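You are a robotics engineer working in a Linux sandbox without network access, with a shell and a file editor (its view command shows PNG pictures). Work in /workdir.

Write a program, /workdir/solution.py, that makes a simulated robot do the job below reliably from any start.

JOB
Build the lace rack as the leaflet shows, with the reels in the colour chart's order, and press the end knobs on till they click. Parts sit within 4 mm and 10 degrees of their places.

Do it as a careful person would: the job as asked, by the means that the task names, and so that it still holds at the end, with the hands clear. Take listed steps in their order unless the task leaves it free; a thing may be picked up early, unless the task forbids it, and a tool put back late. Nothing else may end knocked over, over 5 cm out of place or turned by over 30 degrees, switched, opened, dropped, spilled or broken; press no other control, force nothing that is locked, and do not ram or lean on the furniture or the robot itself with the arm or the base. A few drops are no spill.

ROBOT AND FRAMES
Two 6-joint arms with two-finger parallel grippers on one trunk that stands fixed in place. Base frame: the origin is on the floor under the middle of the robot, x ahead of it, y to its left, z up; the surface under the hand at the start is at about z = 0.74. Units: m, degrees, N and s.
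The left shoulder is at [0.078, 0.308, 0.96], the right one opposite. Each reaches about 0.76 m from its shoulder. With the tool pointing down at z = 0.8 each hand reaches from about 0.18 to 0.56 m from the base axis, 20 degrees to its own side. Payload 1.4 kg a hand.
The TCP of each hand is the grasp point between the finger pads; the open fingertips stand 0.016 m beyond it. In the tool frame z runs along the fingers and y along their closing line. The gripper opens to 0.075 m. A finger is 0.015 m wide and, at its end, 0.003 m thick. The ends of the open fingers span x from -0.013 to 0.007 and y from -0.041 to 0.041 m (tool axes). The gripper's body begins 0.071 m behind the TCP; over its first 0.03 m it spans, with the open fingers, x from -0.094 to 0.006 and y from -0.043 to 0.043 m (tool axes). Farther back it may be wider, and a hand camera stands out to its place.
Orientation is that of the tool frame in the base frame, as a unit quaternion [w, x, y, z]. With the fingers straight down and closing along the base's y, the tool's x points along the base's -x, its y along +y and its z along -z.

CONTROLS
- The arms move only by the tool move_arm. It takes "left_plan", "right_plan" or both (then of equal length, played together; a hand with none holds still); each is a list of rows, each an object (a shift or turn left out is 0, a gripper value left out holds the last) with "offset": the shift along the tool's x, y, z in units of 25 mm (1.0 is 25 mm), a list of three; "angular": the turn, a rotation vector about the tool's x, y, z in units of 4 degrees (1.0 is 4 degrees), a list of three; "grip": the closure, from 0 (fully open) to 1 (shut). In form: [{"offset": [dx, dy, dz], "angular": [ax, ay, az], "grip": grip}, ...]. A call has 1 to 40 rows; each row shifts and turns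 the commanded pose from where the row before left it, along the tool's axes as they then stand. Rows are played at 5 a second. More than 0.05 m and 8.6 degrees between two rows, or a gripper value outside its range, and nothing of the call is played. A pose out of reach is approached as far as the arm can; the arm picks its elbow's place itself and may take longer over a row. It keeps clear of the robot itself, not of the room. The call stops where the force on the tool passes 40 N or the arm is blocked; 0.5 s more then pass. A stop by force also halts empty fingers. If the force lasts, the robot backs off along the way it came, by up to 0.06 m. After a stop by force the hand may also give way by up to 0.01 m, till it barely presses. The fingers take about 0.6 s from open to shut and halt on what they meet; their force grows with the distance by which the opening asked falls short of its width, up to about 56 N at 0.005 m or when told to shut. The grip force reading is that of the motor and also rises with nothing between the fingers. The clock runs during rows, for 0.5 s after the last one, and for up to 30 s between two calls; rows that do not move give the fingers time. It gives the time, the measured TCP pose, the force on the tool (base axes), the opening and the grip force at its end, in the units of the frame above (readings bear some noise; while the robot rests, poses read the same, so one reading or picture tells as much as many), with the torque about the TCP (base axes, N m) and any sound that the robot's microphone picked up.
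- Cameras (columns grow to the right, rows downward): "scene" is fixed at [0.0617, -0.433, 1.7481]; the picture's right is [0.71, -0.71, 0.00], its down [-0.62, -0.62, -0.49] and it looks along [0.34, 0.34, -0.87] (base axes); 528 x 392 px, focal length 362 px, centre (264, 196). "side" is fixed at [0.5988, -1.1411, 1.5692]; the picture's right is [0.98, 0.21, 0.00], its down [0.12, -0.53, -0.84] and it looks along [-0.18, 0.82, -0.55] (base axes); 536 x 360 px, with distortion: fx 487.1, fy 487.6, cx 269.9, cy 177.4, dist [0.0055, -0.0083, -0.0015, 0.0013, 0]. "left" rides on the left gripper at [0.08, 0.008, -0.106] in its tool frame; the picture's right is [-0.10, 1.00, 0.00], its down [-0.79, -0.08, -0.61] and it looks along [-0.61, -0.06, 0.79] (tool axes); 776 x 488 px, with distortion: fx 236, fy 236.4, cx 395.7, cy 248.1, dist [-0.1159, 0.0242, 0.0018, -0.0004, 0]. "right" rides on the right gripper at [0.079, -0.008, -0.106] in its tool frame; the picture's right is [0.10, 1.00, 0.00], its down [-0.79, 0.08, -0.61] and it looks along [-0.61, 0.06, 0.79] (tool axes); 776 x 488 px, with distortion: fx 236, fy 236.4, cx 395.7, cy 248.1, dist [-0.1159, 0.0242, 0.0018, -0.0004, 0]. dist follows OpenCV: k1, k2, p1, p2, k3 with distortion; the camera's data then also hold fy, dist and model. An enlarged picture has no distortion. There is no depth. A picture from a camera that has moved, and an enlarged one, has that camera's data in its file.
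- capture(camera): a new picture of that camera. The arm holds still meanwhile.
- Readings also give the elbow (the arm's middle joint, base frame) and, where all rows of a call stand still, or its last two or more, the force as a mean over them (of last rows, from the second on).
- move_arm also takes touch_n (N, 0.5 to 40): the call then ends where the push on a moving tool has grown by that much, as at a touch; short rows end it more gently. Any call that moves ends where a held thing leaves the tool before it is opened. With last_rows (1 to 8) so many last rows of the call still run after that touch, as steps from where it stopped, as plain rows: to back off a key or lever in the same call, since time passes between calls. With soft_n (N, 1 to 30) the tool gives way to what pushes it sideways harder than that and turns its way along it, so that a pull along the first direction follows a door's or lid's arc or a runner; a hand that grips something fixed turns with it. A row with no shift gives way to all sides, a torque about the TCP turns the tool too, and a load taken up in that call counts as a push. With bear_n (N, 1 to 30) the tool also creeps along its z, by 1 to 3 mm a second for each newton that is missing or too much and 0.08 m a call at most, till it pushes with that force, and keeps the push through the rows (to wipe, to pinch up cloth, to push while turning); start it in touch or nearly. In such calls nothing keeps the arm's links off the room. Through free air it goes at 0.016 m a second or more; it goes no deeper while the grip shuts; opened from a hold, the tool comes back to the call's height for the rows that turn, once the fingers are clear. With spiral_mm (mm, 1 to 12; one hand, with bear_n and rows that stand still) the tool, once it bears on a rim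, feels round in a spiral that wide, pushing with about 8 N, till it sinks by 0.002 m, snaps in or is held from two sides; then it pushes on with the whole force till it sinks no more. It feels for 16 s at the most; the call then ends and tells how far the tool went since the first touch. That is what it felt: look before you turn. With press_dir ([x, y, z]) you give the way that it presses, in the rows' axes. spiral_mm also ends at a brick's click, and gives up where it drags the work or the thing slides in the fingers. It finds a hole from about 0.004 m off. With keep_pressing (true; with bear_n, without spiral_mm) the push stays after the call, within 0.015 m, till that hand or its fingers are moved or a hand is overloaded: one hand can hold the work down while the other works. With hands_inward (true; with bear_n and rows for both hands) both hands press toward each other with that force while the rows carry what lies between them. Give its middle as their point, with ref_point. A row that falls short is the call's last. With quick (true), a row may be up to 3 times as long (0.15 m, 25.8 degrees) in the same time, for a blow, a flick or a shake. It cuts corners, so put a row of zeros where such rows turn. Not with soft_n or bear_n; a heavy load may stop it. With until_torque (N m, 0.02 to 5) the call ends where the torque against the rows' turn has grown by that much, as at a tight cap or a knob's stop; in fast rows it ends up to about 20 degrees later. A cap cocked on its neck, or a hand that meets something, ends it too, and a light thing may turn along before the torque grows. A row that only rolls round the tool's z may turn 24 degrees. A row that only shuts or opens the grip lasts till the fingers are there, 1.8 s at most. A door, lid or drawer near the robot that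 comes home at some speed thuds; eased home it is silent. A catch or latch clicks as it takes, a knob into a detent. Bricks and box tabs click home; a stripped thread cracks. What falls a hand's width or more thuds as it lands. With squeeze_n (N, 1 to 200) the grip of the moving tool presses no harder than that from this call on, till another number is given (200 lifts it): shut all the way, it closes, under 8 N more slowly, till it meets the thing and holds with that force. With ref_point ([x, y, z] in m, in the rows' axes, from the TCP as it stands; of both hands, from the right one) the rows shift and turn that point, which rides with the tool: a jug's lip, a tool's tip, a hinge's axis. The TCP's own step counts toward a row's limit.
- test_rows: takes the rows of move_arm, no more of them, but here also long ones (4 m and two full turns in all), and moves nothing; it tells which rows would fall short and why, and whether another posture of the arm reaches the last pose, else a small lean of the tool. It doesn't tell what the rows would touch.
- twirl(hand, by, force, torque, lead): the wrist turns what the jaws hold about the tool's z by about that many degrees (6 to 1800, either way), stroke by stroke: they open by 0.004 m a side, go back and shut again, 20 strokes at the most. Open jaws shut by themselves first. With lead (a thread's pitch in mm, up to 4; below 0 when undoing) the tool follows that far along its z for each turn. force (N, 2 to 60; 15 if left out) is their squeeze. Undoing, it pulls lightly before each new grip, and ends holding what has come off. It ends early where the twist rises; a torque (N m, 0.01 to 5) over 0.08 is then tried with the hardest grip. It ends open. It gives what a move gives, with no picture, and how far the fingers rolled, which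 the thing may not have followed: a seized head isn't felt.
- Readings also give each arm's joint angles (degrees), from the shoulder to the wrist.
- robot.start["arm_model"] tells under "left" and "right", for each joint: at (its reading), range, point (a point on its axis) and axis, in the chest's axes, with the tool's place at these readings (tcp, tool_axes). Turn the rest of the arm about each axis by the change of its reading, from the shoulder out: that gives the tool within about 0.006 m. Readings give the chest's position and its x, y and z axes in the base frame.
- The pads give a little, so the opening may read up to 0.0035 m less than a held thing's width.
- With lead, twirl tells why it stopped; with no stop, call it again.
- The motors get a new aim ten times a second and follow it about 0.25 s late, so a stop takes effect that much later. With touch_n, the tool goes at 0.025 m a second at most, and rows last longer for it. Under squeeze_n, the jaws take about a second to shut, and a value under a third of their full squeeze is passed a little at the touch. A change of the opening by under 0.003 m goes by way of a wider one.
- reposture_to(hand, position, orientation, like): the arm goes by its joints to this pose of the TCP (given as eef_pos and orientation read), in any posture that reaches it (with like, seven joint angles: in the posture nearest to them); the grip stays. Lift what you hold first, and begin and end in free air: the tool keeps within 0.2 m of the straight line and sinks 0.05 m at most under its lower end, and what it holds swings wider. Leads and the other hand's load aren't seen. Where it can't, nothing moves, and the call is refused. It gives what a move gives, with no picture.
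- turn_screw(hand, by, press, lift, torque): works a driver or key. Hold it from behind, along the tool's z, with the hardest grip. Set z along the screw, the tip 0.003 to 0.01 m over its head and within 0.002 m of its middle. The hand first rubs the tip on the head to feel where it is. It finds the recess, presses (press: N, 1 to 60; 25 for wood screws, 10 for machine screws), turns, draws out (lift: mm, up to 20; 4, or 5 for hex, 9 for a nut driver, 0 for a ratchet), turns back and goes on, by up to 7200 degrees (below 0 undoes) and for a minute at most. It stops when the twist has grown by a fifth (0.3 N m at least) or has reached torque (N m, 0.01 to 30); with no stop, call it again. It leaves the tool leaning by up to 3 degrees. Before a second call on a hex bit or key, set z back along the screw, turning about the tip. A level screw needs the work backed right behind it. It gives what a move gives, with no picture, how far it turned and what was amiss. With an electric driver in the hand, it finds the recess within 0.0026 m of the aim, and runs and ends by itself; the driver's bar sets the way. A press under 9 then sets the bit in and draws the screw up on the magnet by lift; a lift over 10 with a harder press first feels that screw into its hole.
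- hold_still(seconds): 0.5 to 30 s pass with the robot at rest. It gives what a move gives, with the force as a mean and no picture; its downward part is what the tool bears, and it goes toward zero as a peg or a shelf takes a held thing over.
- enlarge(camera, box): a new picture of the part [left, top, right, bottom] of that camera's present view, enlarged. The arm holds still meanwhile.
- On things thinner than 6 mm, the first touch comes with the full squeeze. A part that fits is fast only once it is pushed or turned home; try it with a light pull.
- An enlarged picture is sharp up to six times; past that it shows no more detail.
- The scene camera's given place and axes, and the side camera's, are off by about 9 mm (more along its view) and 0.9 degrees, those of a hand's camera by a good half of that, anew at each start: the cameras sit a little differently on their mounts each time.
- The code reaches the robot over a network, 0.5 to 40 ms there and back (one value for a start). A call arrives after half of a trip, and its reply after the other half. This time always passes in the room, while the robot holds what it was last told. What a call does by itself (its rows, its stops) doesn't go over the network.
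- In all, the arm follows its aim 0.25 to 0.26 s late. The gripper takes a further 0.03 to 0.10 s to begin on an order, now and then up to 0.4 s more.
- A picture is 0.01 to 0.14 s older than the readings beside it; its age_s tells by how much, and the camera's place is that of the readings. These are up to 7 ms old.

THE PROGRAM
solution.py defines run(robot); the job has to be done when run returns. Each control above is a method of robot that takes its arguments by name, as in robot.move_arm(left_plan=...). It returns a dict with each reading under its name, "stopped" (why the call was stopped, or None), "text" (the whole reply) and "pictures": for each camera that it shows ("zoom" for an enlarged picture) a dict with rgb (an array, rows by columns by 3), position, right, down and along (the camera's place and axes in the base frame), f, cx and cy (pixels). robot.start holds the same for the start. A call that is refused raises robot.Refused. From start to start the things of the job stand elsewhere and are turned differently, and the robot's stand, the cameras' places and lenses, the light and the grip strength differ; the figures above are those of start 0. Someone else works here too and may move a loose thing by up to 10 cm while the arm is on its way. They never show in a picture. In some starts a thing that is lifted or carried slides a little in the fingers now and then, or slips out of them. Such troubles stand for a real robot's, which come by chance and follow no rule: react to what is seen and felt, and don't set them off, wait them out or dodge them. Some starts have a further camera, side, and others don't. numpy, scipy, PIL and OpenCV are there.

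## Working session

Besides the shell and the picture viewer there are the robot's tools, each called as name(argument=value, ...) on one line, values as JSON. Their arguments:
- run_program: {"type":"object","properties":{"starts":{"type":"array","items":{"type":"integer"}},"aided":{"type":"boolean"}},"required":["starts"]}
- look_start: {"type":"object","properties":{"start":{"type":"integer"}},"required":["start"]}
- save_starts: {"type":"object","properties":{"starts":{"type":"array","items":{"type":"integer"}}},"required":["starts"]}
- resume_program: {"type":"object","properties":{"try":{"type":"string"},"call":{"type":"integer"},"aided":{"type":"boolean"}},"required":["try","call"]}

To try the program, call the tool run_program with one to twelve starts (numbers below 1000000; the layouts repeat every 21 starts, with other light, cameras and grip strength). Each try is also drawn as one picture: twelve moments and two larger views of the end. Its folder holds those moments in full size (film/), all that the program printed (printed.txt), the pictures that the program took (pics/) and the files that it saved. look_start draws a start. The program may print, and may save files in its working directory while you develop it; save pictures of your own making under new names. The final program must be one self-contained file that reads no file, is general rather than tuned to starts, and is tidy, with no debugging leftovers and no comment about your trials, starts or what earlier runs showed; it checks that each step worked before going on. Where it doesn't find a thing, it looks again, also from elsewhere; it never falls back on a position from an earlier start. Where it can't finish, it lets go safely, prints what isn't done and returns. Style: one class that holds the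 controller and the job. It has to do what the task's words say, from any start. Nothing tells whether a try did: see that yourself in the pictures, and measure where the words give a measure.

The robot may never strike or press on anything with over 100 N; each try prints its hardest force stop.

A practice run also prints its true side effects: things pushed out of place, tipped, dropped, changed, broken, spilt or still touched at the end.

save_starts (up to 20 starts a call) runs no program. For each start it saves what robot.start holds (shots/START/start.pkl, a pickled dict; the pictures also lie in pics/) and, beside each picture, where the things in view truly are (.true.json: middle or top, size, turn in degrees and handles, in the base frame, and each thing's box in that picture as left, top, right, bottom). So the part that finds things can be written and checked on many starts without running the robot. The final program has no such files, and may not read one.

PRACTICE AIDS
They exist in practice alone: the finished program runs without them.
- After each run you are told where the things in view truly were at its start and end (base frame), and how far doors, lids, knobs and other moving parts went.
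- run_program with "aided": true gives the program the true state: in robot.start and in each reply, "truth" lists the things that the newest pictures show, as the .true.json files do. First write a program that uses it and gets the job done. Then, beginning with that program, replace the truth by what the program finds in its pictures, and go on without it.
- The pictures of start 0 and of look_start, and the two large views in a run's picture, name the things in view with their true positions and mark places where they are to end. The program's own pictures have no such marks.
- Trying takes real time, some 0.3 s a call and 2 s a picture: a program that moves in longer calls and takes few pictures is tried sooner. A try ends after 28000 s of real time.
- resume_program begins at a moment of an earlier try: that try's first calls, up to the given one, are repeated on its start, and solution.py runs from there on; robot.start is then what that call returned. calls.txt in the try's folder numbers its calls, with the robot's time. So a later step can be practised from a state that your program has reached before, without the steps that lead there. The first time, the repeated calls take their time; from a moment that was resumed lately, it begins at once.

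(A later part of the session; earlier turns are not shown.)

run_program(starts=[139,140,141,142,143,144,145,149,155,156,157,158], aided=true)

```text
start 139: the program ran to its end; ended at 889 s after 626 calls; force stops 0; side effects: none; picture: runs/023_start139/film.png
truly, at the start (base frame, m): rack base middle [0.398, 0.073, 0.757], turned -50.0 degrees; stepped upright middle [0.445, 0.477, 0.824], turned -97.0 degrees; brass rod middle [0.349, 0.336, 0.764], turned -1.0 degrees; lace reel middle [0.444, -0.195, 0.776], turned 90.0 degrees; lace reel middle [0.49, -0.295, 0.776], turned 90.0 degrees; lace reel middle [0.28, -0.269, 0.776], turned 90.0 degrees; lace reel middle [0.326, -0.369, 0.776], turned 90.0 degrees; brass rod middle [0.405, 0.336, 0.764], turned 180.0 degrees; lace reel middle [0.303, -0.319, 0.776], turned 90.0 degrees; lace reel middle [0.34, -0.182, 0.776], turned 90.0 degrees; lace reel middle [0.385, -0.282, 0.776], turned 90.0 degrees; lace reel middle [0.408, -0.332, 0.776], turned 90.0 degrees; brass rod middle [0.459, 0.335, 0.764], turned -1.0 degrees; lace reel middle [0.258, -0.219, 0.776], turned 90.0 degrees; lace reel middle [0.467, -0.245, 0.776], turned 90.0 degrees; lace reel middle [0.362, -0.232, 0.776], turned 90.0 degrees
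truly, at the end (base frame, m): rack base middle [0.379, 0.065, 0.757], turned -95.0 degrees; stepped upright middle [0.382, 0.109, 0.837], turned -95.0 degrees; brass rod middle [0.305, 0.083, 0.818], turned 13.0 degrees; lace reel middle [0.306, 0.092, 0.817], turned 5.0 degrees; lace reel middle [0.304, 0.074, 0.815], turned 3.0 degrees; lace reel middle [0.303, 0.056, 0.814], turned 3.0 degrees; lace reel middle [0.301, 0.038, 0.812], turned 86.0 degrees; brass rod middle [0.379, 0.076, 0.853], turned 157.0 degrees; lace reel middle [0.379, 0.084, 0.852], turned 4.0 degrees; lace reel middle [0.378, 0.066, 0.85], turned 4.0 degrees; lace reel middle [0.376, 0.048, 0.849], turned 4.0 degrees; lace reel middle [0.374, 0.021, 0.846], turned 86.0 degrees; brass rod middle [0.454, 0.068, 0.888], turned 13.0 degrees; lace reel middle [0.454, 0.077, 0.887], turned 1.0 degrees; lace reel middle [0.453, 0.058, 0.885], turned 4.0 degrees; lace reel middle [0.452, 0.04, 0.884], turned 4.0 degrees
the second knob: something holds the left hand back
the second knob: something holds the left hand back
the second knob: something holds the left hand back
the second knob: something holds the left hand back
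the second knob: something holds the left hand back
the second knob: something holds the left hand back
the second knob: something holds the left hand back
the second knob: something holds the left hand back
Not done: the second knob, checking the second knob, the third knob, checking the third knob, setting the upright straight

start 140: the program ran to its end; ended at 983 s after 682 calls; force stops 0; side effects: none; picture: runs/023_start140/film.png
truly, at the start (base frame, m): rack base middle [0.433, 0.144, 0.757], turned 175.0 degrees; stepped upright middle [0.412, 0.536, 0.824], turned -103.0 degrees; brass rod middle [0.42, 0.383, 0.764], turned 2.0 degrees; lace reel middle [0.503, -0.217, 0.776], turned 90.0 degrees; lace reel middle [0.461, -0.318, 0.776], turned 90.0 degrees; lace reel middle [0.337, -0.148, 0.776], turned 90.0 degrees; lace reel middle [0.294, -0.249, 0.776], turned 90.0 degrees; brass rod middle [0.476, 0.385, 0.764], turned -177.0 degrees; lace reel middle [0.316, -0.199, 0.776], turned 90.0 degrees; lace reel middle [0.441, -0.132, 0.776], turned 90.0 degrees; lace reel middle [0.399, -0.233, 0.776], turned 90.0 degrees; lace reel middle [0.378, -0.284, 0.776], turned 90.0 degrees; brass rod middle [0.529, 0.387, 0.764], turned 2.0 degrees; lace reel middle [0.358, -0.097, 0.776], turned 90.0 degrees; lace reel middle [0.482, -0.268, 0.776], turned 90.0 degrees; lace reel middle [0.42, -0.182, 0.776], turned 90.0 degrees
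truly, at the end (base frame, m): rack base middle [0.376, 0.07, 0.757], turned -103.0 degrees; stepped upright middle [0.386, 0.116, 0.836], turned -103.0 degrees; brass rod middle [0.306, 0.101, 0.818], turned -3.0 degrees; lace reel middle [0.308, 0.109, 0.817], turned 77.0 degrees; lace reel middle [0.304, 0.091, 0.817], turned 76.0 degrees; lace reel middle [0.3, 0.073, 0.816], turned -8.0 degrees; lace reel middle [0.296, 0.056, 0.815], turned 78.0 degrees; brass rod middle [0.379, 0.084, 0.853], turned 157.0 degrees; lace reel middle [0.38, 0.091, 0.852], turned -8.0 degrees; lace reel middle [0.376, 0.074, 0.852], turned -8.0 degrees; lace reel middle [0.372, 0.056, 0.851], turned -8.0 degrees; lace reel middle [0.368, 0.039, 0.85], turned -8.0 degrees; brass rod middle [0.452, 0.067, 0.888], turned -3.0 degrees; lace reel middle [0.454, 0.074, 0.887], turned -8.0 degrees; lace reel middle [0.45, 0.057, 0.887], turned -8.0 degrees; lace reel middle [0.446, 0.039, 0.886], turned -8.0 degrees
The lace rack is built.

start 141: the program ran to its end; ended at 1002 s after 708 calls; force stops 0; side effects: none; picture: runs/023_start141/film.png
truly, at the start (base frame, m): rack base middle [0.535, 0.046, 0.757], turned -103.0 degrees; stepped upright middle [0.537, 0.444, 0.824], turned -62.0 degrees; brass rod middle [0.431, 0.256, 0.764], turned 7.0 degrees; lace reel middle [0.553, -0.266, 0.776], turned 0.0 degrees; lace reel middle [0.585, -0.371, 0.776], turned 0.0 degrees; lace reel middle [0.381, -0.318, 0.776], turned 0.0 degrees; lace reel middle [0.413, -0.423, 0.776], turned 0.0 degrees; brass rod middle [0.486, 0.263, 0.764], turned -172.0 degrees; lace reel middle [0.397, -0.371, 0.776], turned 0.0 degrees; lace reel middle [0.451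, -0.239, 0.776], turned 0.0 degrees; lace reel middle [0.483, -0.344, 0.776], turned 0.0 degrees; lace reel middle [0.499, -0.397, 0.776], turned 0.0 degrees; brass rod middle [0.54, 0.27, 0.764], turned 7.0 degrees; lace reel middle [0.365, -0.265, 0.776], turned 0.0 degrees; lace reel middle [0.569, -0.318, 0.776], turned 0.0 degrees; lace reel middle [0.467, -0.292, 0.776], turned 0.0 degrees
truly, at the end (base frame, m): rack base middle [0.396, 0.027, 0.757], turned -99.0 degrees; stepped upright middle [0.402, 0.073, 0.836], turned -99.0 degrees; brass rod middle [0.323, 0.052, 0.818], turned 1.0 degrees; lace reel middle [0.324, 0.059, 0.817], turned 83.0 degrees; lace reel middle [0.322, 0.042, 0.817], turned 84.0 degrees; lace reel middle [0.319, 0.024, 0.816], turned 84.0 degrees; lace reel middle [0.316, 0.006, 0.815], turned 84.0 degrees; brass rod middle [0.397, 0.041, 0.853], turned 161.0 degrees; lace reel middle [0.398, 0.048, 0.852], turned -5.0 degrees; lace reel middle [0.395, 0.03, 0.852], turned -5.0 degrees; lace reel middle [0.392, 0.013, 0.851], turned 80.0 degrees; lace reel middle [0.39, -0.005, 0.85], turned 79.0 degrees; brass rod middle [0.471, 0.029, 0.888], turned 1.0 degrees; lace reel middle [0.472, 0.037, 0.887], turned -4.0 degrees; lace reel middle [0.47, 0.019, 0.887], turned -4.0 degrees; lace reel middle [0.467, 0.001, 0.886], turned -4.0 degrees
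The lace rack is built.

start 142: the program ran to its end; ended at 1029 s after 711 calls; force stops 0; side effects: none; picture: runs/023_start142/film.png
truly, at the start (base frame, m): rack base middle [0.455, 0.089, 0.757], turned -151.0 degrees; stepped upright middle [0.498, 0.547, 0.824], turned -101.0 degrees; brass rod middle [0.509, 0.383, 0.764], turned 2.0 degrees; lace reel middle [0.573, -0.251, 0.776], turned 90.0 degrees; lace reel middle [0.567, -0.36, 0.776], turned 90.0 degrees; lace reel middle [0.394, -0.24, 0.776], turned 91.0 degrees; lace reel middle [0.387, -0.349, 0.776], turned 90.0 degrees; brass rod middle [0.565, 0.386, 0.764], turned -177.0 degrees; lace reel middle [0.39, -0.295, 0.776], turned 90.0 degrees; lace reel middle [0.487, -0.19, 0.776], turned 90.0 degrees; lace reel middle [0.48, -0.3, 0.776], turned 90.0 degrees; lace reel middle [0.477, -0.355, 0.776], turned 90.0 degrees; brass rod middle [0.619, 0.388, 0.764], turned 2.0 degrees; lace reel middle [0.397, -0.185, 0.776], turned 90.0 degrees; lace reel middle [0.57, -0.306, 0.776], turned 90.0 degrees; lace reel middle [0.483, -0.245, 0.776], turned 90.0 degrees
truly, at the end (base frame, m): rack base middle [0.374, 0.061, 0.757], turned -102.0 degrees; stepped upright middle [0.383, 0.107, 0.836], turned -102.0 degrees; brass rod middle [0.303, 0.09, 0.818], turned -2.0 degrees; lace reel middle [0.304, 0.098, 0.817], turned 78.0 degrees; lace reel middle [0.301, 0.08, 0.817], turned 78.0 degrees; lace reel middle [0.297, 0.063, 0.816], turned 77.0 degrees; lace reel middle [0.293, 0.045, 0.815], turned -3.0 degrees; brass rod middle [0.376, 0.075, 0.853], turned 158.0 degrees; lace reel middle [0.377, 0.082, 0.852], turned -7.0 degrees; lace reel middle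 [0.374, 0.065, 0.852], turned -7.0 degrees; lace reel middle [0.37, 0.047, 0.851], turned -7.0 degrees; lace reel middle [0.366, 0.03, 0.85], turned -7.0 degrees; brass rod middle [0.45, 0.059, 0.888], turned -1.0 degrees; lace reel middle [0.451, 0.067, 0.887], turned -7.0 degrees; lace reel middle [0.448, 0.049, 0.887], turned -7.0 degrees; lace reel middle [0.444, 0.032, 0.886], turned -7.0 degrees
The lace rack is built.

start 143: the program ran to its end; ended at 985 s after 682 calls; force stops 0; side effects: none; picture: runs/023_start143/film.png
truly, at the start (base frame, m): rack base middle [0.308, 0.006, 0.757], turned 174.0 degrees; stepped upright middle [0.402, 0.48, 0.824], turned -109.0 degrees; brass rod middle [0.41, 0.267, 0.764], turned -15.0 degrees; lace reel middle [0.474, -0.3, 0.776], turned 90.0 degrees; lace reel middle [0.466, -0.41, 0.776], turned 90.0 degrees; lace reel middle [0.294, -0.287, 0.776], turned 92.0 degrees; lace reel middle [0.286, -0.396, 0.776], turned 90.0 degrees; brass rod middle [0.464, 0.253, 0.764], turned 165.0 degrees; lace reel middle [0.29, -0.342, 0.776], turned 90.0 degrees; lace reel middle [0.388, -0.239, 0.776], turned 90.0 degrees; lace reel middle [0.38, -0.348, 0.776], turned 90.0 degrees; lace reel middle [0.376, -0.403, 0.776], turned 90.0 degrees; brass rod middle [0.516, 0.24, 0.764], turned -15.0 degrees; lace reel middle [0.299, -0.232, 0.776], turned 90.0 degrees; lace reel middle [0.47, -0.355, 0.776], turned 90.0 degrees; lace reel middle [0.384, -0.294, 0.776], turned 90.0 degrees
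truly, at the end (base frame, m): rack base middle [0.4, 0.008, 0.757], turned -110.0 degrees; stepped upright middle [0.416, 0.052, 0.836], turned -110.0 degrees; brass rod middle [0.334, 0.047, 0.818], turned -8.0 degrees; lace reel middle [0.337, 0.054, 0.817], turned 70.0 degrees; lace reel middle [0.33, 0.037, 0.816], turned 70.0 degrees; lace reel middle [0.324, 0.02, 0.815], turned 70.0 degrees; lace reel middle [0.319, 0.003, 0.814], turned -14.0 degrees; brass rod middle [0.405, 0.021, 0.853], turned 148.0 degrees; lace reel middle [0.407, 0.028, 0.852], turned -14.0 degrees; lace reel middle [0.402, 0.011, 0.851], turned -14.0 degrees; lace reel middle [0.395, -0.006, 0.85], turned -6.0 degrees; lace reel middle [0.389, -0.023, 0.849], turned -14.0 degrees; brass rod middle [0.475, -0.005, 0.888], turned -9.0 degrees; lace reel middle [0.478, 0.002, 0.887], turned -15.0 degrees; lace reel middle [0.472, -0.015, 0.886], turned -15.0 degrees; lace reel middle [0.466, -0.032, 0.885], turned -15.0 degrees
The lace rack is built.

start 144: the program ran to its end; ended at 1011 s after 697 calls; force stops 0; side effects: none; picture: runs/023_start144/film.png
truly, at the start (base frame, m): rack base middle [0.565, -0.053, 0.757], turned 4.0 degrees; stepped upright middle [0.513, 0.37, 0.824], turned -84.0 degrees; brass rod middle [0.463, 0.246, 0.764], turned 0.0 degrees; lace reel middle [0.536, -0.414, 0.776], turned 90.0 degrees; lace reel middle [0.514, -0.521, 0.776], turned 90.0 degrees; lace reel middle [0.36, -0.377, 0.776], turned 90.0 degrees; lace reel middle [0.338, -0.485, 0.776], turned 90.0 degrees; brass rod middle [0.519, 0.245, 0.764], turned 180.0 degrees; lace reel middle [0.349, -0.431, 0.776], turned 90.0 degrees; lace reel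 middle [0.46, -0.341, 0.776], turned 90.0 degrees; lace reel middle [0.437, -0.449, 0.776], turned 90.0 degrees; lace reel middle [0.426, -0.503, 0.776], turned 90.0 degrees; brass rod middle [0.573, 0.245, 0.764], turned 0.0 degrees; lace reel middle [0.371, -0.323, 0.776], turned 90.0 degrees; lace reel middle [0.525, -0.468, 0.776], turned 90.0 degrees; lace reel middle [0.448, -0.395, 0.776], turned 90.0 degrees
truly, at the end (base frame, m): rack base middle [0.404, -0.006, 0.757], turned -103.0 degrees; stepped upright middle [0.413, 0.04, 0.836], turned -103.0 degrees; brass rod middle [0.333, 0.024, 0.818], turned -2.0 degrees; lace reel middle [0.335, 0.031, 0.817], turned 80.0 degrees; lace reel middle [0.331, 0.014, 0.817], turned 80.0 degrees; lace reel middle [0.327, -0.004, 0.816], turned 80.0 degrees; lace reel middle [0.324, -0.021, 0.815], turned 80.0 degrees; brass rod middle [0.406, 0.007, 0.853], turned 157.0 degrees; lace reel middle [0.408, 0.015, 0.852], turned 75.0 degrees; lace reel middle [0.404, -0.003, 0.852], turned 78.0 degrees; lace reel middle [0.4, -0.02, 0.851], turned -8.0 degrees; lace reel middle [0.396, -0.038, 0.85], turned 77.0 degrees; brass rod middle [0.48, -0.009, 0.888], turned -2.0 degrees; lace reel middle [0.481, -0.002, 0.887], turned -8.0 degrees; lace reel middle [0.477, -0.019, 0.887], turned 76.0 degrees; lace reel middle [0.473, -0.037, 0.886], turned -8.0 degrees
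The lace rack is built.

start 145: the program ran to its end; ended at 1072 s after 734 calls; force stops 0; side effects: none; picture: runs/023_start145/film.png
truly, at the start (base frame, m): rack base middle [0.515, -0.101, 0.757], turned 71.0 degrees; stepped upright middle [0.385, 0.319, 0.824], turned -94.0 degrees; brass rod middle [0.458, 0.197, 0.764], turned 4.0 degrees; lace reel middle [0.517, -0.369, 0.776], turned 0.0 degrees; lace reel middle [0.504, -0.478, 0.776], turned 0.0 degrees; lace reel middle [0.339, -0.346, 0.776], turned 0.0 degrees; lace reel middle [0.325, -0.455, 0.776], turned 0.0 degrees; brass rod middle [0.514, 0.2, 0.764], turned -176.0 degrees; lace reel middle [0.332, -0.401, 0.776], turned 0.0 degrees; lace reel middle [0.435, -0.303, 0.776], turned 0.0 degrees; lace reel middle [0.421, -0.412, 0.776], turned 0.0 degrees; lace reel middle [0.414, -0.467, 0.776], turned 0.0 degrees; brass rod middle [0.568, 0.204, 0.764], turned 4.0 degrees; lace reel middle [0.345, -0.292, 0.776], turned 0.0 degrees; lace reel middle [0.51, -0.423, 0.776], turned 0.0 degrees; lace reel middle [0.428, -0.357, 0.776], turned 0.0 degrees
truly, at the end (base frame, m): rack base middle [0.393, -0.016, 0.757], turned -111.0 degrees; stepped upright middle [0.409, 0.027, 0.836], turned -111.0 degrees; brass rod middle [0.327, 0.024, 0.818], turned -9.0 degrees; lace reel middle [0.33, 0.031, 0.817], turned 67.0 degrees; lace reel middle [0.323, 0.014, 0.816], turned 67.0 degrees; lace reel middle [0.317, -0.003, 0.815], turned 68.0 degrees; lace reel middle [0.311, -0.019, 0.814], turned 69.0 degrees; brass rod middle [0.397, -0.003, 0.853], turned 146.0 degrees; lace reel middle [0.4, 0.004, 0.852], turned -15.0 degrees; lace reel middle [0.393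, -0.013, 0.851], turned -15.0 degrees; lace reel middle [0.387, -0.03, 0.85], turned 1.0 degrees; lace reel middle [0.381, -0.047, 0.849], turned -15.0 degrees; brass rod middle [0.468, -0.031, 0.888], turned -9.0 degrees; lace reel middle [0.47, -0.024, 0.887], turned -15.0 degrees; lace reel middle [0.464, -0.041, 0.886], turned 68.0 degrees; lace reel middle [0.458, -0.057, 0.885], turned -15.0 degrees
the third knob: the third knob is not where it was
The lace rack is built.

start 149: the program ran to its end; ended at 897 s after 554 calls; force stops 0; side effects: none; picture: runs/023_start149/film.png
truly, at the start (base frame, m): rack base middle [0.442, -0.061, 0.757], turned 1.0 degrees; stepped upright middle [0.424, 0.374, 0.824], turned -91.0 degrees; brass rod middle [0.404, 0.247, 0.764], turned 0.0 degrees; lace reel middle [0.433, -0.322, 0.776], turned 90.0 degrees; lace reel middle [0.422, -0.431, 0.776], turned 90.0 degrees; lace reel middle [0.254, -0.304, 0.776], turned 90.0 degrees; lace reel middle [0.243, -0.414, 0.776], turned 90.0 degrees; brass rod middle [0.46, 0.247, 0.764], turned -179.0 degrees; lace reel middle [0.249, -0.359, 0.776], turned 90.0 degrees; lace reel middle [0.349, -0.258, 0.776], turned 90.0 degrees; lace reel middle [0.338, -0.368, 0.776], turned 90.0 degrees; lace reel middle [0.333, -0.422, 0.776], turned 90.0 degrees; brass rod middle [0.514, 0.248, 0.764], turned 0.0 degrees; lace reel middle [0.259, -0.249, 0.776], turned 90.0 degrees; lace reel middle [0.428, -0.377, 0.776], turned 90.0 degrees; lace reel middle [0.343, -0.313, 0.776], turned 90.0 degrees
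truly, at the end (base frame, m): rack base middle [0.408, -0.025, 0.757], turned -103.0 degrees; stepped upright middle [0.418, 0.021, 0.836], turned -103.0 degrees; brass rod middle [0.337, 0.006, 0.819], turned -4.0 degrees; lace reel middle [0.339, 0.014, 0.818], turned 3.0 degrees; lace reel middle [0.335, -0.004, 0.817], turned 76.0 degrees; lace reel middle [0.331, -0.021, 0.816], turned -8.0 degrees; lace reel middle [0.325, -0.045, 0.815], turned -9.0 degrees; brass rod middle [0.41, -0.011, 0.854], turned 158.0 degrees; lace reel middle [0.412, -0.001, 0.853], turned -12.0 degrees; lace reel middle [0.408, -0.019, 0.852], turned -12.0 degrees; lace reel middle [0.404, -0.037, 0.851], turned -11.0 degrees; lace reel middle [0.398, -0.063, 0.85], turned 13.0 degrees; brass rod middle [0.484, -0.028, 0.889], turned -13.0 degrees; lace reel middle [0.259, -0.249, 0.776], turned -119.0 degrees; lace reel middle [0.428, -0.377, 0.776], turned -119.0 degrees; lace reel middle [0.343, -0.313, 0.776], turned -119.0 degrees
the black reel: the black is not where it was
the black reel: the black is not where it was
the black reel: the black is not where it was
the black reel: the black is nowhere to be seen
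the black reel: the black is not where it was
the black reel: the black is not where it was
the black reel: the black is not where it was
the black reel: the black is not where it was
Not done: the black reel, the white reel, the brown reel, the grey reel, the first knob, checking the first knob, the second knob, checking the second knob, the third knob, checking the third knob, setting the upright straight

start 155: the program ran to its end; ended at 1085 s after 745 calls; force stops 0; side effects: none; picture: runs/023_start155/film.png
truly, at the start (base frame, m): rack base middle [0.507, 0.049, 0.757], turned -17.0 degrees; stepped upright middle [0.473, 0.441, 0.824], turned -105.0 degrees; brass rod middle [0.444, 0.28, 0.764], turned 6.0 degrees; lace reel middle [0.48, -0.268, 0.776], turned 90.0 degrees; lace reel middle [0.485, -0.378, 0.776], turned 90.0 degrees; lace reel middle [0.301, -0.276, 0.776], turned 90.0 degrees; lace reel middle [0.305, -0.386, 0.776], turned 90.0 degrees; brass rod middle [0.5, 0.286, 0.764], turned -173.0 degrees; lace reel middle [0.303, -0.331, 0.776], turned 90.0 degrees; lace reel middle [0.388, -0.217, 0.776], turned 90.0 degrees; lace reel middle [0.393, -0.327, 0.776], turned 90.0 degrees; lace reel middle [0.395, -0.382, 0.776], turned 90.0 degrees; brass rod middle [0.554, 0.292, 0.764], turned 6.0 degrees; lace reel middle [0.298, -0.221, 0.776], turned 90.0 degrees; lace reel middle [0.483, -0.323, 0.776], turned 90.0 degrees; lace reel middle [0.39, -0.272, 0.776], turned 90.0 degrees
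truly, at the end (base frame, m): rack base middle [0.415, -0.01, 0.757], turned -102.0 degrees; stepped upright middle [0.425, 0.034, 0.836], turned -102.0 degrees; brass rod middle [0.345, 0.018, 0.818], turned 153.0 degrees; lace reel middle [0.346, 0.026, 0.817], turned 77.0 degrees; lace reel middle [0.342, 0.008, 0.816], turned 78.0 degrees; lace reel middle [0.338, -0.009, 0.815], turned -5.0 degrees; lace reel middle [0.335, -0.027, 0.813], turned 78.0 degrees; brass rod middle [0.418, 0.002, 0.853], turned 152.0 degrees; lace reel middle [0.419, 0.009, 0.852], turned -6.0 degrees; lace reel middle [0.415, -0.009, 0.851], turned 79.0 degrees; lace reel middle [0.411, -0.026, 0.85], turned 1.0 degrees; lace reel middle [0.407, -0.043, 0.848], turned 79.0 degrees; brass rod middle [0.491, -0.015, 0.888], turned 3.0 degrees; lace reel middle [0.493, -0.008, 0.887], turned -6.0 degrees; lace reel middle [0.489, -0.025, 0.886], turned -6.0 degrees; lace reel middle [0.485, -0.043, 0.885], turned -10.0 degrees
the blue reel: the blue has slipped from the fingers
The lace rack is built.

start 156: the program ran to its end; ended at 295 s after 151 calls; force stops 0; side effects: none; picture: runs/023_start156/film.png
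truly, at the start (base frame, m): rack base middle [0.38, -0.097, 0.757], turned -117.0 degrees; stepped upright middle [0.454, 0.384, 0.824], turned -91.0 degrees; brass rod middle [0.251, 0.201, 0.764], turned 25.0 degrees; lace reel middle [0.488, -0.388, 0.776], turned 90.0 degrees; lace reel middle [0.463, -0.495, 0.776], turned 90.0 degrees; lace reel middle [0.312, -0.348, 0.776], turned 90.0 degrees; lace reel middle [0.288, -0.455, 0.776], turned 90.0 degrees; brass rod middle [0.302, 0.225, 0.764], turned -155.0 degrees; lace reel middle [0.3, -0.401, 0.776], turned 90.0 degrees; lace reel middle [0.412, -0.314, 0.776], turned 90.0 degrees; lace reel middle [0.388, -0.421, 0.776], turned 90.0 degrees; lace reel middle [0.375, -0.475, 0.776], turned 90.0 degrees; brass rod middle [0.35, 0.247, 0.764], turned 25.0 degrees; lace reel middle [0.324, -0.294, 0.776], turned 90.0 degrees; lace reel middle [0.475, -0.441, 0.776], turned 90.0 degrees; lace reel middle [0.4, -0.368, 0.776], turned 90.0 degrees
truly, at the end (base frame, m): rack base middle [0.42, -0.013, 0.757], turned -107.0 degrees; stepped upright middle [0.433, 0.033, 0.836], turned -107.0 degrees; brass rod middle [0.25, 0.201, 0.764], turned 24.0 degrees; lace reel middle [0.488, -0.388, 0.776], turned 90.0 degrees; lace reel middle [0.463, -0.495, 0.776], turned 90.0 degrees; lace reel middle [0.312, -0.348, 0.776], turned 90.0 degrees; lace reel middle [0.288, -0.455, 0.776], turned 90.0 degrees; brass rod middle [0.3, 0.225, 0.765], turned -150.0 degrees; lace reel middle [0.3, -0.401, 0.776], turned 90.0 degrees; lace reel middle [0.412, -0.314, 0.776], turned 90.0 degrees; lace reel middle [0.388, -0.421, 0.776], turned 90.0 degrees; lace reel middle [0.375, -0.475, 0.776], turned 90.0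 degrees; brass rod middle [0.35, 0.247, 0.764], turned 24.0 degrees; lace reel middle [0.324, -0.294, 0.776], turned 90.0 degrees; lace reel middle [0.475, -0.441, 0.776], turned 90.0 degrees; lace reel middle [0.4, -0.368, 0.776], turned 90.0 degrees
the low rod: something holds the left hand back
the low rod: the left hand cannot get at the low rod
the low rod: the left hand cannot get at the low rod
the low rod: the left hand cannot get at the low rod
the low rod: the left hand cannot get at the low rod
the low rod: the left hand cannot get at the low rod
the low rod: the left hand cannot get at the low rod
the low rod: the left hand cannot get at the low rod
Not done: the low rod, the middle rod, the high rod, the red reel, the orange reel, the yellow reel, the green reel, the teal reel, the blue reel, the purple reel, the pink reel, the black reel, the white reel, the brown reel, the grey reel, the first knob, checking the first knob, the second knob, checking the second knob, the third knob, checking the third knob, setting the upright straight

start 157: the program ran to its end; ended at 976 s after 675 calls; force stops 0; side effects: none; picture: runs/023_start157/film.png
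truly, at the start (base frame, m): rack base middle [0.515, -0.062, 0.757], turned 175.0 degrees; stepped upright middle [0.407, 0.402, 0.824], turned -53.0 degrees; brass rod middle [0.492, 0.178, 0.764], turned -9.0 degrees; lace reel middle [0.511, -0.302, 0.776], turned 0.0 degrees; lace reel middle [0.515, -0.412, 0.776], turned 0.0 degrees; lace reel middle [0.331, -0.309, 0.776], turned 0.0 degrees; lace reel middle [0.335, -0.418, 0.776], turned 0.0 degrees; brass rod middle [0.548, 0.169, 0.764], turned 171.0 degrees; lace reel middle [0.333, -0.364, 0.776], turned 0.0 degrees; lace reel middle [0.419, -0.25, 0.776], turned 0.0 degrees; lace reel middle [0.423, -0.36, 0.776], turned 0.0 degrees; lace reel middle [0.425, -0.415, 0.776], turned 0.0 degrees; brass rod middle [0.601, 0.161, 0.764], turned -9.0 degrees; lace reel middle [0.329, -0.254, 0.776], turned 0.0 degrees; lace reel middle [0.513, -0.357, 0.776], turned 0.0 degrees; lace reel middle [0.421, -0.305, 0.776], turned 0.0 degrees
truly, at the end (base frame, m): rack base middle [0.417, -0.018, 0.757], turned -109.0 degrees; stepped upright middle [0.432, 0.027, 0.836], turned -109.0 degrees; brass rod middle [0.35, 0.021, 0.818], turned -10.0 degrees; lace reel middle [0.352, 0.028, 0.817], turned 68.0 degrees; lace reel middle [0.346, 0.011, 0.817], turned 156.0 degrees; lace reel middle [0.34, -0.006, 0.816], turned 68.0 degrees; lace reel middle [0.334, -0.023, 0.815], turned 69.0 degrees; brass rod middle [0.421, -0.004, 0.853], turned 150.0 degrees; lace reel middle [0.423, 0.003, 0.852], turned -15.0 degrees; lace reel middle [0.417, -0.014, 0.852], turned 69.0 degrees; lace reel middle [0.411, -0.031, 0.851], turned 69.0 degrees; lace reel middle [0.405, -0.048, 0.85], turned 70.0 degrees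; brass rod middle [0.492, -0.029, 0.888], turned -10.0 degrees; lace reel middle [0.494, -0.022, 0.887], turned -15.0 degrees; lace reel middle [0.488, -0.039, 0.887], turned -15.0 degrees; lace reel middle [0.482, -0.056, 0.886], turned -15.0 degrees
The lace rack is built.

start 158: the program ran to its end; ended at 1045 s after 669 calls; force stops 0; side effects: none; picture: runs/023_start158/film.png
truly, at the start (base frame, m): rack base middle [0.388, 0.07, 0.757], turned 110.0 degrees; stepped upright middle [0.36, 0.482, 0.824], turned -123.0 degrees; brass rod middle [0.397, 0.328, 0.764], turned 0.0 degrees; lace reel middle [0.443, -0.244, 0.776], turned 90.0 degrees; lace reel middle [0.446, -0.354, 0.776], turned 90.0 degrees; lace reel middle [0.263, -0.249, 0.776], turned 90.0 degrees; lace reel middle [0.266, -0.359, 0.776], turned 90.0 degrees; brass rod middle [0.453, 0.328, 0.764], turned -180.0 degrees; lace reel middle [0.265, -0.304, 0.776], turned 90.0 degrees; lace reel middle [0.351, -0.192, 0.776], turned 90.0 degrees; lace reel middle [0.355, -0.302, 0.776], turned 90.0 degrees; lace reel middle [0.356, -0.357, 0.776], turned 90.0 degrees; brass rod middle [0.507, 0.327, 0.764], turned 0.0 degrees; lace reel middle [0.261, -0.194, 0.776], turned 90.0 degrees; lace reel middle [0.445, -0.299, 0.776], turned 90.0 degrees; lace reel middle [0.353, -0.247, 0.776], turned 90.0 degrees
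truly, at the end (base frame, m): rack base middle [0.384, 0.013, 0.757], turned -108.0 degrees; stepped upright middle [0.398, 0.055, 0.837], turned -108.0 degrees; brass rod middle [0.316, 0.047, 0.818], turned 0.0 degrees; lace reel middle [0.318, 0.055, 0.817], turned 72.0 degrees; lace reel middle [0.313, 0.038, 0.815], turned -9.0 degrees; lace reel middle [0.308, 0.021, 0.814], turned -9.0 degrees; lace reel middle [0.302, 0.003, 0.812], turned 73.0 degrees; brass rod middle [0.388, 0.023, 0.853], turned 145.0 degrees; lace reel middle [0.389, 0.028, 0.852], turned -9.0 degrees; lace reel middle [0.384, 0.011, 0.85], turned -7.0 degrees; lace reel middle [0.378, -0.006, 0.849], turned -9.0 degrees; lace reel middle [0.372, -0.028, 0.847], turned -4.0 degrees; brass rod middle [0.458, -0.002, 0.888], turned 0.0 degrees; lace reel middle [0.46, 0.005, 0.887], turned -9.0 degrees; lace reel middle [0.455, -0.012, 0.885], turned -9.0 degrees; lace reel middle [0.449, -0.029, 0.884], turned -5.0 degrees
the second knob: the left hand cannot get at the second knob
the second knob: the right hand cannot get at the second knob
the second knob: the left hand cannot get at the second knob
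the second knob: the right hand cannot get at the second knob
the second knob: the left hand cannot get at the second knob
the second knob: the left hand cannot get at the second knob
the second knob: the right hand cannot get at the second knob
the second knob: the left hand cannot get at the second knob
Not done: the second knob, checking the second knob, the third knob, checking the third knob, setting the upright straight
```

```bash
cd /workdir/runs; cp -r ../dev/src ../dev/src_023; for d in 023_*; do echo "== $d"; grep -E "TROUBLE|MISSED|UNSEEN|BAD|NO SNAP|WRONG|RESYNC|ASTRAY|LOOK WIDER|lean|CRASH|PICK .* (-|0\.[0-5])|by joints .. [1-9]" $d/trace.txt | cut -c1-130 | head -24; done
```

```text
== 023_start139
  221 148 by joints 20 3 [ 0.  -0.  -0.8] [19.1 -0.4  0.3]
  716 528 NO SNAP
  774 561 TROUBLE something holds the left hand back
  789 570 TROUBLE something holds the left hand back
  805 579 TROUBLE something holds the left hand back
  810 581 PICK second knob left 0.3407
  821 588 TROUBLE something holds the left hand back
  825 590 PICK second knob left 0.3426
  836 597 TROUBLE something holds the left hand back
  841 599 PICK second knob left 0.3419
  853 606 TROUBLE something holds the left hand back
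  857 608 PICK second knob left -0.0546
  868 615 TROUBLE something holds the left hand back
  873 617 PICK second knob left -0.0538
  885 624 TROUBLE something holds the left hand back
== 023_start140
  934 651 lean 2.6593
  949 661 lean 2.4899
  964 671 lean 1.9471
  979 681 lean 0.4736
== 023_start141
  918 658 NO SNAP
  967 687 lean 2.2995
  983 697 lean 2.3141
  998 707 lean 0.2656
== 023_start142
  734 535 NO SNAP
  978 680 lean 2.1982
  994 690 lean 2.1764
 1009 700 lean 2.3037
 1026 710 lean 0.3175
== 023_start143
  295 208 by joints 22 3 [-0.   1.4 -0.9] [-19.6   1.4  -1.3]
  934 651 lean 2.4507
  950 661 lean 2.2875
  965 671 lean 2.2879
  981 681 lean 0.5468
== 023_start144
  561 395 by joints 22 3 [-0.   1.9 -0.9] [-20.8   0.4  -0.9]
  962 666 lean 2.0749
  977 676 lean 2.0637
  992 686 lean 2.0835
 1008 696 lean 0.1515
== 023_start145
  319 212 by joints 20 3 [ 0.   0.5 -0.5] [19.9  0.3  0.1]
  559 399 by joints 22 3 [-0.   1.6 -1.6] [-22.    0.1  -1.5]
  682 500 by joints 22 3 [-0.   1.4 -0.5] [-21.1   0.1  -0.4]
  928 649   LOOK WIDER third knob
  928 650 TROUBLE the third knob is not where it was
 1019 703 lean 2.4619
 1036 713 lean 2.2136
 1052 723 lean 1.9497
 1068 733 lean 0.7336
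== 023_start149
  387 267 by joints 22 3 [-0.   1.1 -0.9] [-21.5   0.7  -0.8]
  537 386 by joints 22 3 [-0.   1.5 -0.4] [-23.8   2.    0.5]
  545 393 WRONG COLOUR [83.1 73.2 98.  59.4 63.8 55.5 61.1 52.8 33.6 15.  48.6  5.2]
  545 393 TROUBLE the black is not where it was
  587 409 WRONG COLOUR [82.9 73.2 98.1 59.4 63.7 55.1 60.7 52.6 33.1 15.6 48.3  5.1]
  587 409 TROUBLE the black is not where it was
  636 432 WRONG COLOUR [82.5 72.6 97.4 58.5 63.4 55.3 60.9 52.9 31.7 16.6 47.2  4.3]
  636 432 TROUBLE the black is not where it was
  741 482 TROUBLE the black is nowhere to be seen
  768 493 WRONG COLOUR [82.7 72.8 97.5 58.8 63.6 55.4 61.  52.8 32.3 16.  47.7  4.5]
  768 493 TROUBLE the black is not where it was
  817 516 WRONG COLOUR [83.  73.1 97.8 59.2 63.7 55.5 61.1 52.8 33.2 15.3 48.3  5. ]
  817 516 TROUBLE the black is not where it was
  844 529 WRONG COLOUR [82.1 72.8 97.8 58.2 63.1 54.4 60.1 52.7 30.2 18.2 46.6  4.9]
  844 529 TROUBLE the black is not where it was
  892 552 WRONG COLOUR [81.5 72.6 97.6 57.4 62.6 53.8 59.5 52.8 27.6 20.7 45.1  6.1]
  892 552 TROUBLE the black is not where it was
== 023_start155
  210 123 by joints 20 3 [ 0.  -0.8 -0.7] [18.6 -0.8 -0.3]
  481 343 TROUBLE the blue has slipped from the fingers
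 1034 714 lean 2.4440
 1050 724 lean 2.3534
 1065 734 lean 1.7981
 1081 744 lean 1.5748
== 023_start156
  156  92 PICK low rod left -0.1451
  169  99 TROUBLE something holds the left hand back
  183 103 PICK low rod left -0.5355
  183 103 TROUBLE the left hand cannot get at the low rod
  197 111 PICK low rod left -0.5377
  197 111 TROUBLE the left hand cannot get at the low rod
  221 119 PICK low rod left -0.5012
  221 119 TROUBLE the left hand cannot get at the low rod
  240 127 PICK low rod left -0.6099
  240 127 TROUBLE the left hand cannot get at the low rod
  258 135 PICK low rod left -0.5166
  258 135 TROUBLE the left hand cannot get at the low rod
  276 143 PICK low rod left -0.6020
  276 143 TROUBLE the left hand cannot get at the low rod
  295 151 PICK low rod left -0.6336
  295 151 TROUBLE the left hand cannot get at the low rod
== 023_start157
  921 644 lean 2.3537
  938 654 lean 2.2025
  954 664 lean 2.2441
  972 674 lean 0.1251
== 023_start158
  286 188 by joints 20 3 [0.  0.5 0. ] [20.2  0.4  0.3]
  754 543 PICK second knob left -1.1317
  754 543 TROUBLE the left hand cannot get at the second knob
  790 561 PICK second knob right -1.0275
  790 561 TROUBLE the right hand cannot get at the second knob
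  832 579 PICK second knob left -1.5038
  832 579 TROUBLE the left hand cannot get at the second knob
  875 597 PICK second knob right -1.2283
  875 597 TROUBLE the right hand cannot get at the second knob
  917 615 PICK second knob left -1.1686
  917 615 TROUBLE the left hand cannot get at the second knob
  960 633 PICK second knob left -1.1585
  960 633 TROUBLE the left hand cannot get at the second knob
 1002 651 PICK second knob right -1.0057
 1002 651 TROUBLE the right hand cannot get at the second knob
 1046 669 PICK second knob left -1.0950
 1046 669 TROUBLE the left hand cannot get at the second knob
```

```bash
cd /workdir/runs; awk '/STEP the second knob/{f=1} f' 023_start139/trace.txt | grep -v "stops so far\|head pan" | head -40 | cut -c1-170; grep -E "candidate.*knob|edge" 023_start139/trace.txt | head -12; echo; awk '/STEP the low rod/{f=1} f' 023_start156/trace.txt | grep -v "stops so far\|head pan" | head -20 | cut -c1-170; grep -E "edge" 023_start156/trace.txt; echo; awk '/STEP the second knob/{f=1} f' 023_start158/trace.txt | grep -E "candidate|PICK" | head -20 | cut -c1-170; grep -E "candidate.*knob|edge" 023_start158/trace.txt | head -12
```

```text
  752 552 STEP the second knob
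  764 554 PICK second knob left 0.7417
  770 557    pic 184 left z4.6 second knob n 88 sup 0.64 sur 1.0 fat 0.24 [ 0.1 -1.   0.9  0.1 -0.1  0.3]
  772 559    pic 185 left z4.8 second knob n 86 sup 0.62 sur 1.2 fat 0.21 [-0.4  1.6  0.3  0.3 -0.   0.2]
  774 561 TROUBLE something holds the left hand back
  779 563 STEP the second knob
  779 563 PICK second knob left 0.7365
  785 566    pic 186 left z4.6 second knob n 88 sup 0.63 sur 0.6 fat 0.17 [ 0.3 -0.6  0.2  0.  -0.1  0.1]
  787 568    pic 187 left z4.8 second knob n 84 sup 0.65 sur 0.8 fat 0.19 [-0.3 -0.9 -0.  -0.1  0.1 -0.1]
  789 570 TROUBLE something holds the left hand back
  794 572 STEP the second knob
  794 572 PICK second knob left 0.7411
  801 575    pic 188 left z4.7 second knob n 88 sup 0.63 sur 0.7 fat 0.23 [-0.2 -0.7  0.  -0.  -0.   0.1]
  802 577    pic 189 left z4.8 second knob n 84 sup 0.61 sur 0.5 fat 0.05 [ 0.1  0.4  0.5  0.1 -0.   0.1]
  805 579 TROUBLE something holds the left hand back
  810 581 STEP the second knob
  810 581 PICK second knob left 0.3407
  816 584    pic 190 left z4.7 second knob n 88 sup 0.66 sur 0.8 fat 0.26 [-0.2 -0.8  0.   0.  -0.   0.1]
  818 586    pic 191 left z4.8 second knob n 86 sup 0.62 sur 1.2 fat 0.19 [-0.2  1.3  0.5  0.3 -0.1  0.2]
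  821 588 TROUBLE something holds the left hand back
  825 590 STEP the second knob
  825 590 PICK second knob left 0.3426
  832 593    pic 192 left z4.6 second knob n 88 sup 0.64 sur 0.4 fat 0.16 [ 0.   0.3 -0.   0.1 -0.1  0.1]
  834 595    pic 193 left z4.9 second knob n 86 sup 0.59 sur 0.6 fat 0.14 [-0.2 -0.6 -0.1  0.   0.   0.1]
  836 597 TROUBLE something holds the left hand back
  841 599 STEP the second knob
  841 599 PICK second knob left 0.3419
  848 602    pic 194 left z4.7 second knob n 88 sup 0.65 sur 0.5 fat 0.21 [-0.3 -0.6 -0.2 -0.   0.   0. ]
  850 604    pic 195 left z4.8 second knob n 84 sup 0.60 sur 0.4 fat 0.08 [-0.   0.3  0.2  0.1  0.   0.1]
  853 606 TROUBLE something holds the left hand back
  857 608 STEP the second knob
  857 608 PICK second knob left -0.0546
  864 611    pic 196 left z4.7 second knob n 88 sup 0.66 sur 0.7 fat 0.23 [-0.2 -0.6  0.1  0.   0.   0.1]
  866 613    pic 197 left z4.8 second knob n 86 sup 0.65 sur 1.4 fat 0.19 [-0.1  1.5  0.6  0.4 -0.1  0.2]
  868 615 TROUBLE something holds the left hand back
  873 617 STEP the second knob
  873 617 PICK second knob left -0.0538
  880 620    pic 198 left z4.7 second knob n 88 sup 0.63 sur 0.2 fat 0.17 [-0.  -0.3 -0.1  0.1  0.   0. ]
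  882 622    pic 199 left z4.8 second knob n 86 sup 0.62 sur 0.5 fat 0.16 [-0.1 -0.5 -0.2 -0.   0.  -0. ]
  885 624 TROUBLE something holds the left hand back
   39  30 edge 0.2050
   39  30   candidate first knob 2.1087 [263.1 548.   11.1]
   39  30   candidate first knob 1.9661 [191.2 309.   24.3]
   39  30   candidate first knob 1.9480 [203.  132.9  51.6]
   39  30   candidate first knob 1.9137 [203.2 133.8   4.7]
   39  30   candidate first knob 1.9056 [263.  547.9  14.9]
   39  30   candidate first knob 1.8540 [693.9 483.    4.6]
   39  30   candidate first knob 1.8211 [203.  132.8  62.6]
   39  30   candidate first knob 1.8152 [203.8 133.1 105.4]
   39  30   candidate first knob 1.7927 [191.1 309.   14.3]
   39  30   candidate first knob 1.5777 [654.9 235.2  -4.8]
   39  30   candidate first knob 1.5106 [657.3 235.4  -7. ]

  156  92 STEP the low rod
  156  92 PICK low rod left -0.1451
  165  95    pic 36 left z2.3 low rod n 40 sup 0.90 sur 0.6 fat 0.04 [-4.1 -2.2  0.6 -0.   0.1 -0.3]
  165  95    pic 36 left z2.3 low rod n 55 sup 0.39 sur 1.1 fat 0.07 [ 4.1  3.4 -0.6  0.1 -0.2  4. ]
  165  95   lies 0.6764 0.6764
  165  95    pic 36 left z2.3 low rod n 40 sup 0.90 sur 1.3 fat 0.03 [-4.1 -2.2  0.6 -0.1  0.2 -0.4]
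  167  97    pic 37 left z2.1 low rod n 44 sup 0.86 sur 0.6 fat 0.04 [-0.3  0.4 -0.3 -0.   0.1 -0. ]
  169  99 TROUBLE something holds the left hand back
  183 103 STEP the low rod
  183 103 PICK low rod left -0.5355
  183 103 TROUBLE the left hand cannot get at the low rod
  183 103 STEP the low rod
  197 111    pic 40 left z1.0 rod tray n 213 sup 0.53 sur 1.8 fat -0.25 [-4.2  4.6 -0.5 -0.1 -0.3  7.1]
  197 111    pic 38 left z1.0 rod tray n 255 sup 0.53 sur 2.1 fat -0.32 [ 1.2 -1.6  2.3  0.  -0.7 -0.1]
  197 111    pic 39 left z1.0 rod tray n 223 sup 0.44 sur 1.6 fat -0.16 [ 2.6 -3.5 -2.7  0.1 -0.1  3. ]
  197 111    pic 38 left z1.0 rod tray n 237 sup 0.41 sur 0.3 fat 0.07 [-1.3 -0.4  0.3  0.1 -0.   2.5]
  197 111    pic 39 left z1.0 rod tray n 242 sup 0.56 sur 2.4 fat -0.24 [ 1.3  2.1  1.7 -0.2 -0.8  3.8]
  197 111    pic 38 left z1.0 rod tray n 255 sup 0.54 sur 1.8 fat -0.32 [ 2.4 -1.8  1.3 -0.  -0.6 -0. ]
  197 111    pic 38 left z1.0 rod tray n 255 sup 0.53 sur 1.9 fat -0.33 [-1.4 -0.2  2.4  0.1 -0.7  0.1]
  197 111    pic 39 left z1.0 rod tray n 242 sup 0.56 sur 2.0 fat -0.29 [ 0.9  1.5  0.9 -0.2 -0.6  0. ]
   36  30 edge 0.1850

  754 543 PICK second knob left -1.1317
  771 551   candidate second knob 1.6451 [207.   54.8  85.7]
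  771 551   candidate second knob 1.2750 [525.7 278.6  42. ]
  771 551   candidate second knob 1.2367 [ 211.4   52.7 -165.9]
  771 551   candidate second knob 1.1202 [545.   36.1 -72.7]
  771 551   candidate second knob 1.0539 [382.8 335.9  -2.4]
  771 551   candidate second knob 1.0458 [523.7 279.1 112.9]
  771 551   candidate second knob 1.0162 [205.2  55.6  32.3]
  771 551   candidate second knob 0.9837 [462.1 363.6  17.5]
  771 551   candidate second knob 0.9099 [489.8 274.3  -7.2]
  771 551   candidate second knob 0.7919 [208.2  54.8  84.6]
  771 551   candidate second knob 0.7581 [385.1 337.1  36.7]
  790 561   candidate second knob 2.0312 [205.8  57.3 146.4]
  790 561   candidate second knob 1.9644 [205.7  56.7  71.8]
  790 561   candidate second knob 1.6905 [195.3 355.1 -68.1]
  790 561   candidate second knob 1.6843 [195.3 355.1 -63.9]
  790 561   candidate second knob 1.5978 [654.6 300.4  87.9]
  790 561   candidate second knob 1.5060 [657.6 300.8  79.9]
  790 561   candidate second knob 1.4963 [659.2 263.9 137.6]
  790 561   candidate second knob 1.4874 [670.4 422.7 129.7]
   39  30 edge 0.2150
   39  30   candidate first knob 2.1259 [268.4 334.3  39. ]
   39  30   candidate first knob 2.1204 [269.  335.4   4. ]
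   39  30   candidate first knob 2.0621 [268.3 334.3  27.3]
   39  30   candidate first knob 2.0474 [206.7  54.3 -13.1]
   39  30   candidate first knob 2.0422 [206.8  54.2  -3.8]
   39  30   candidate first knob 2.0092 [ 207.3   54.2 -105.3]
   39  30   candidate first knob 1.9621 [207.2  54.  -92.5]
   39  30   candidate first knob 1.7310 [197.5 355.6 -83. ]
   39  30   candidate first knob 1.6652 [656.6 296.9  82.8]
   39  30   candidate first knob 1.6415 [197.5 355.4 -80.7]
   39  30   candidate first knob 1.6185 [653.7 296.8  95.8]
```

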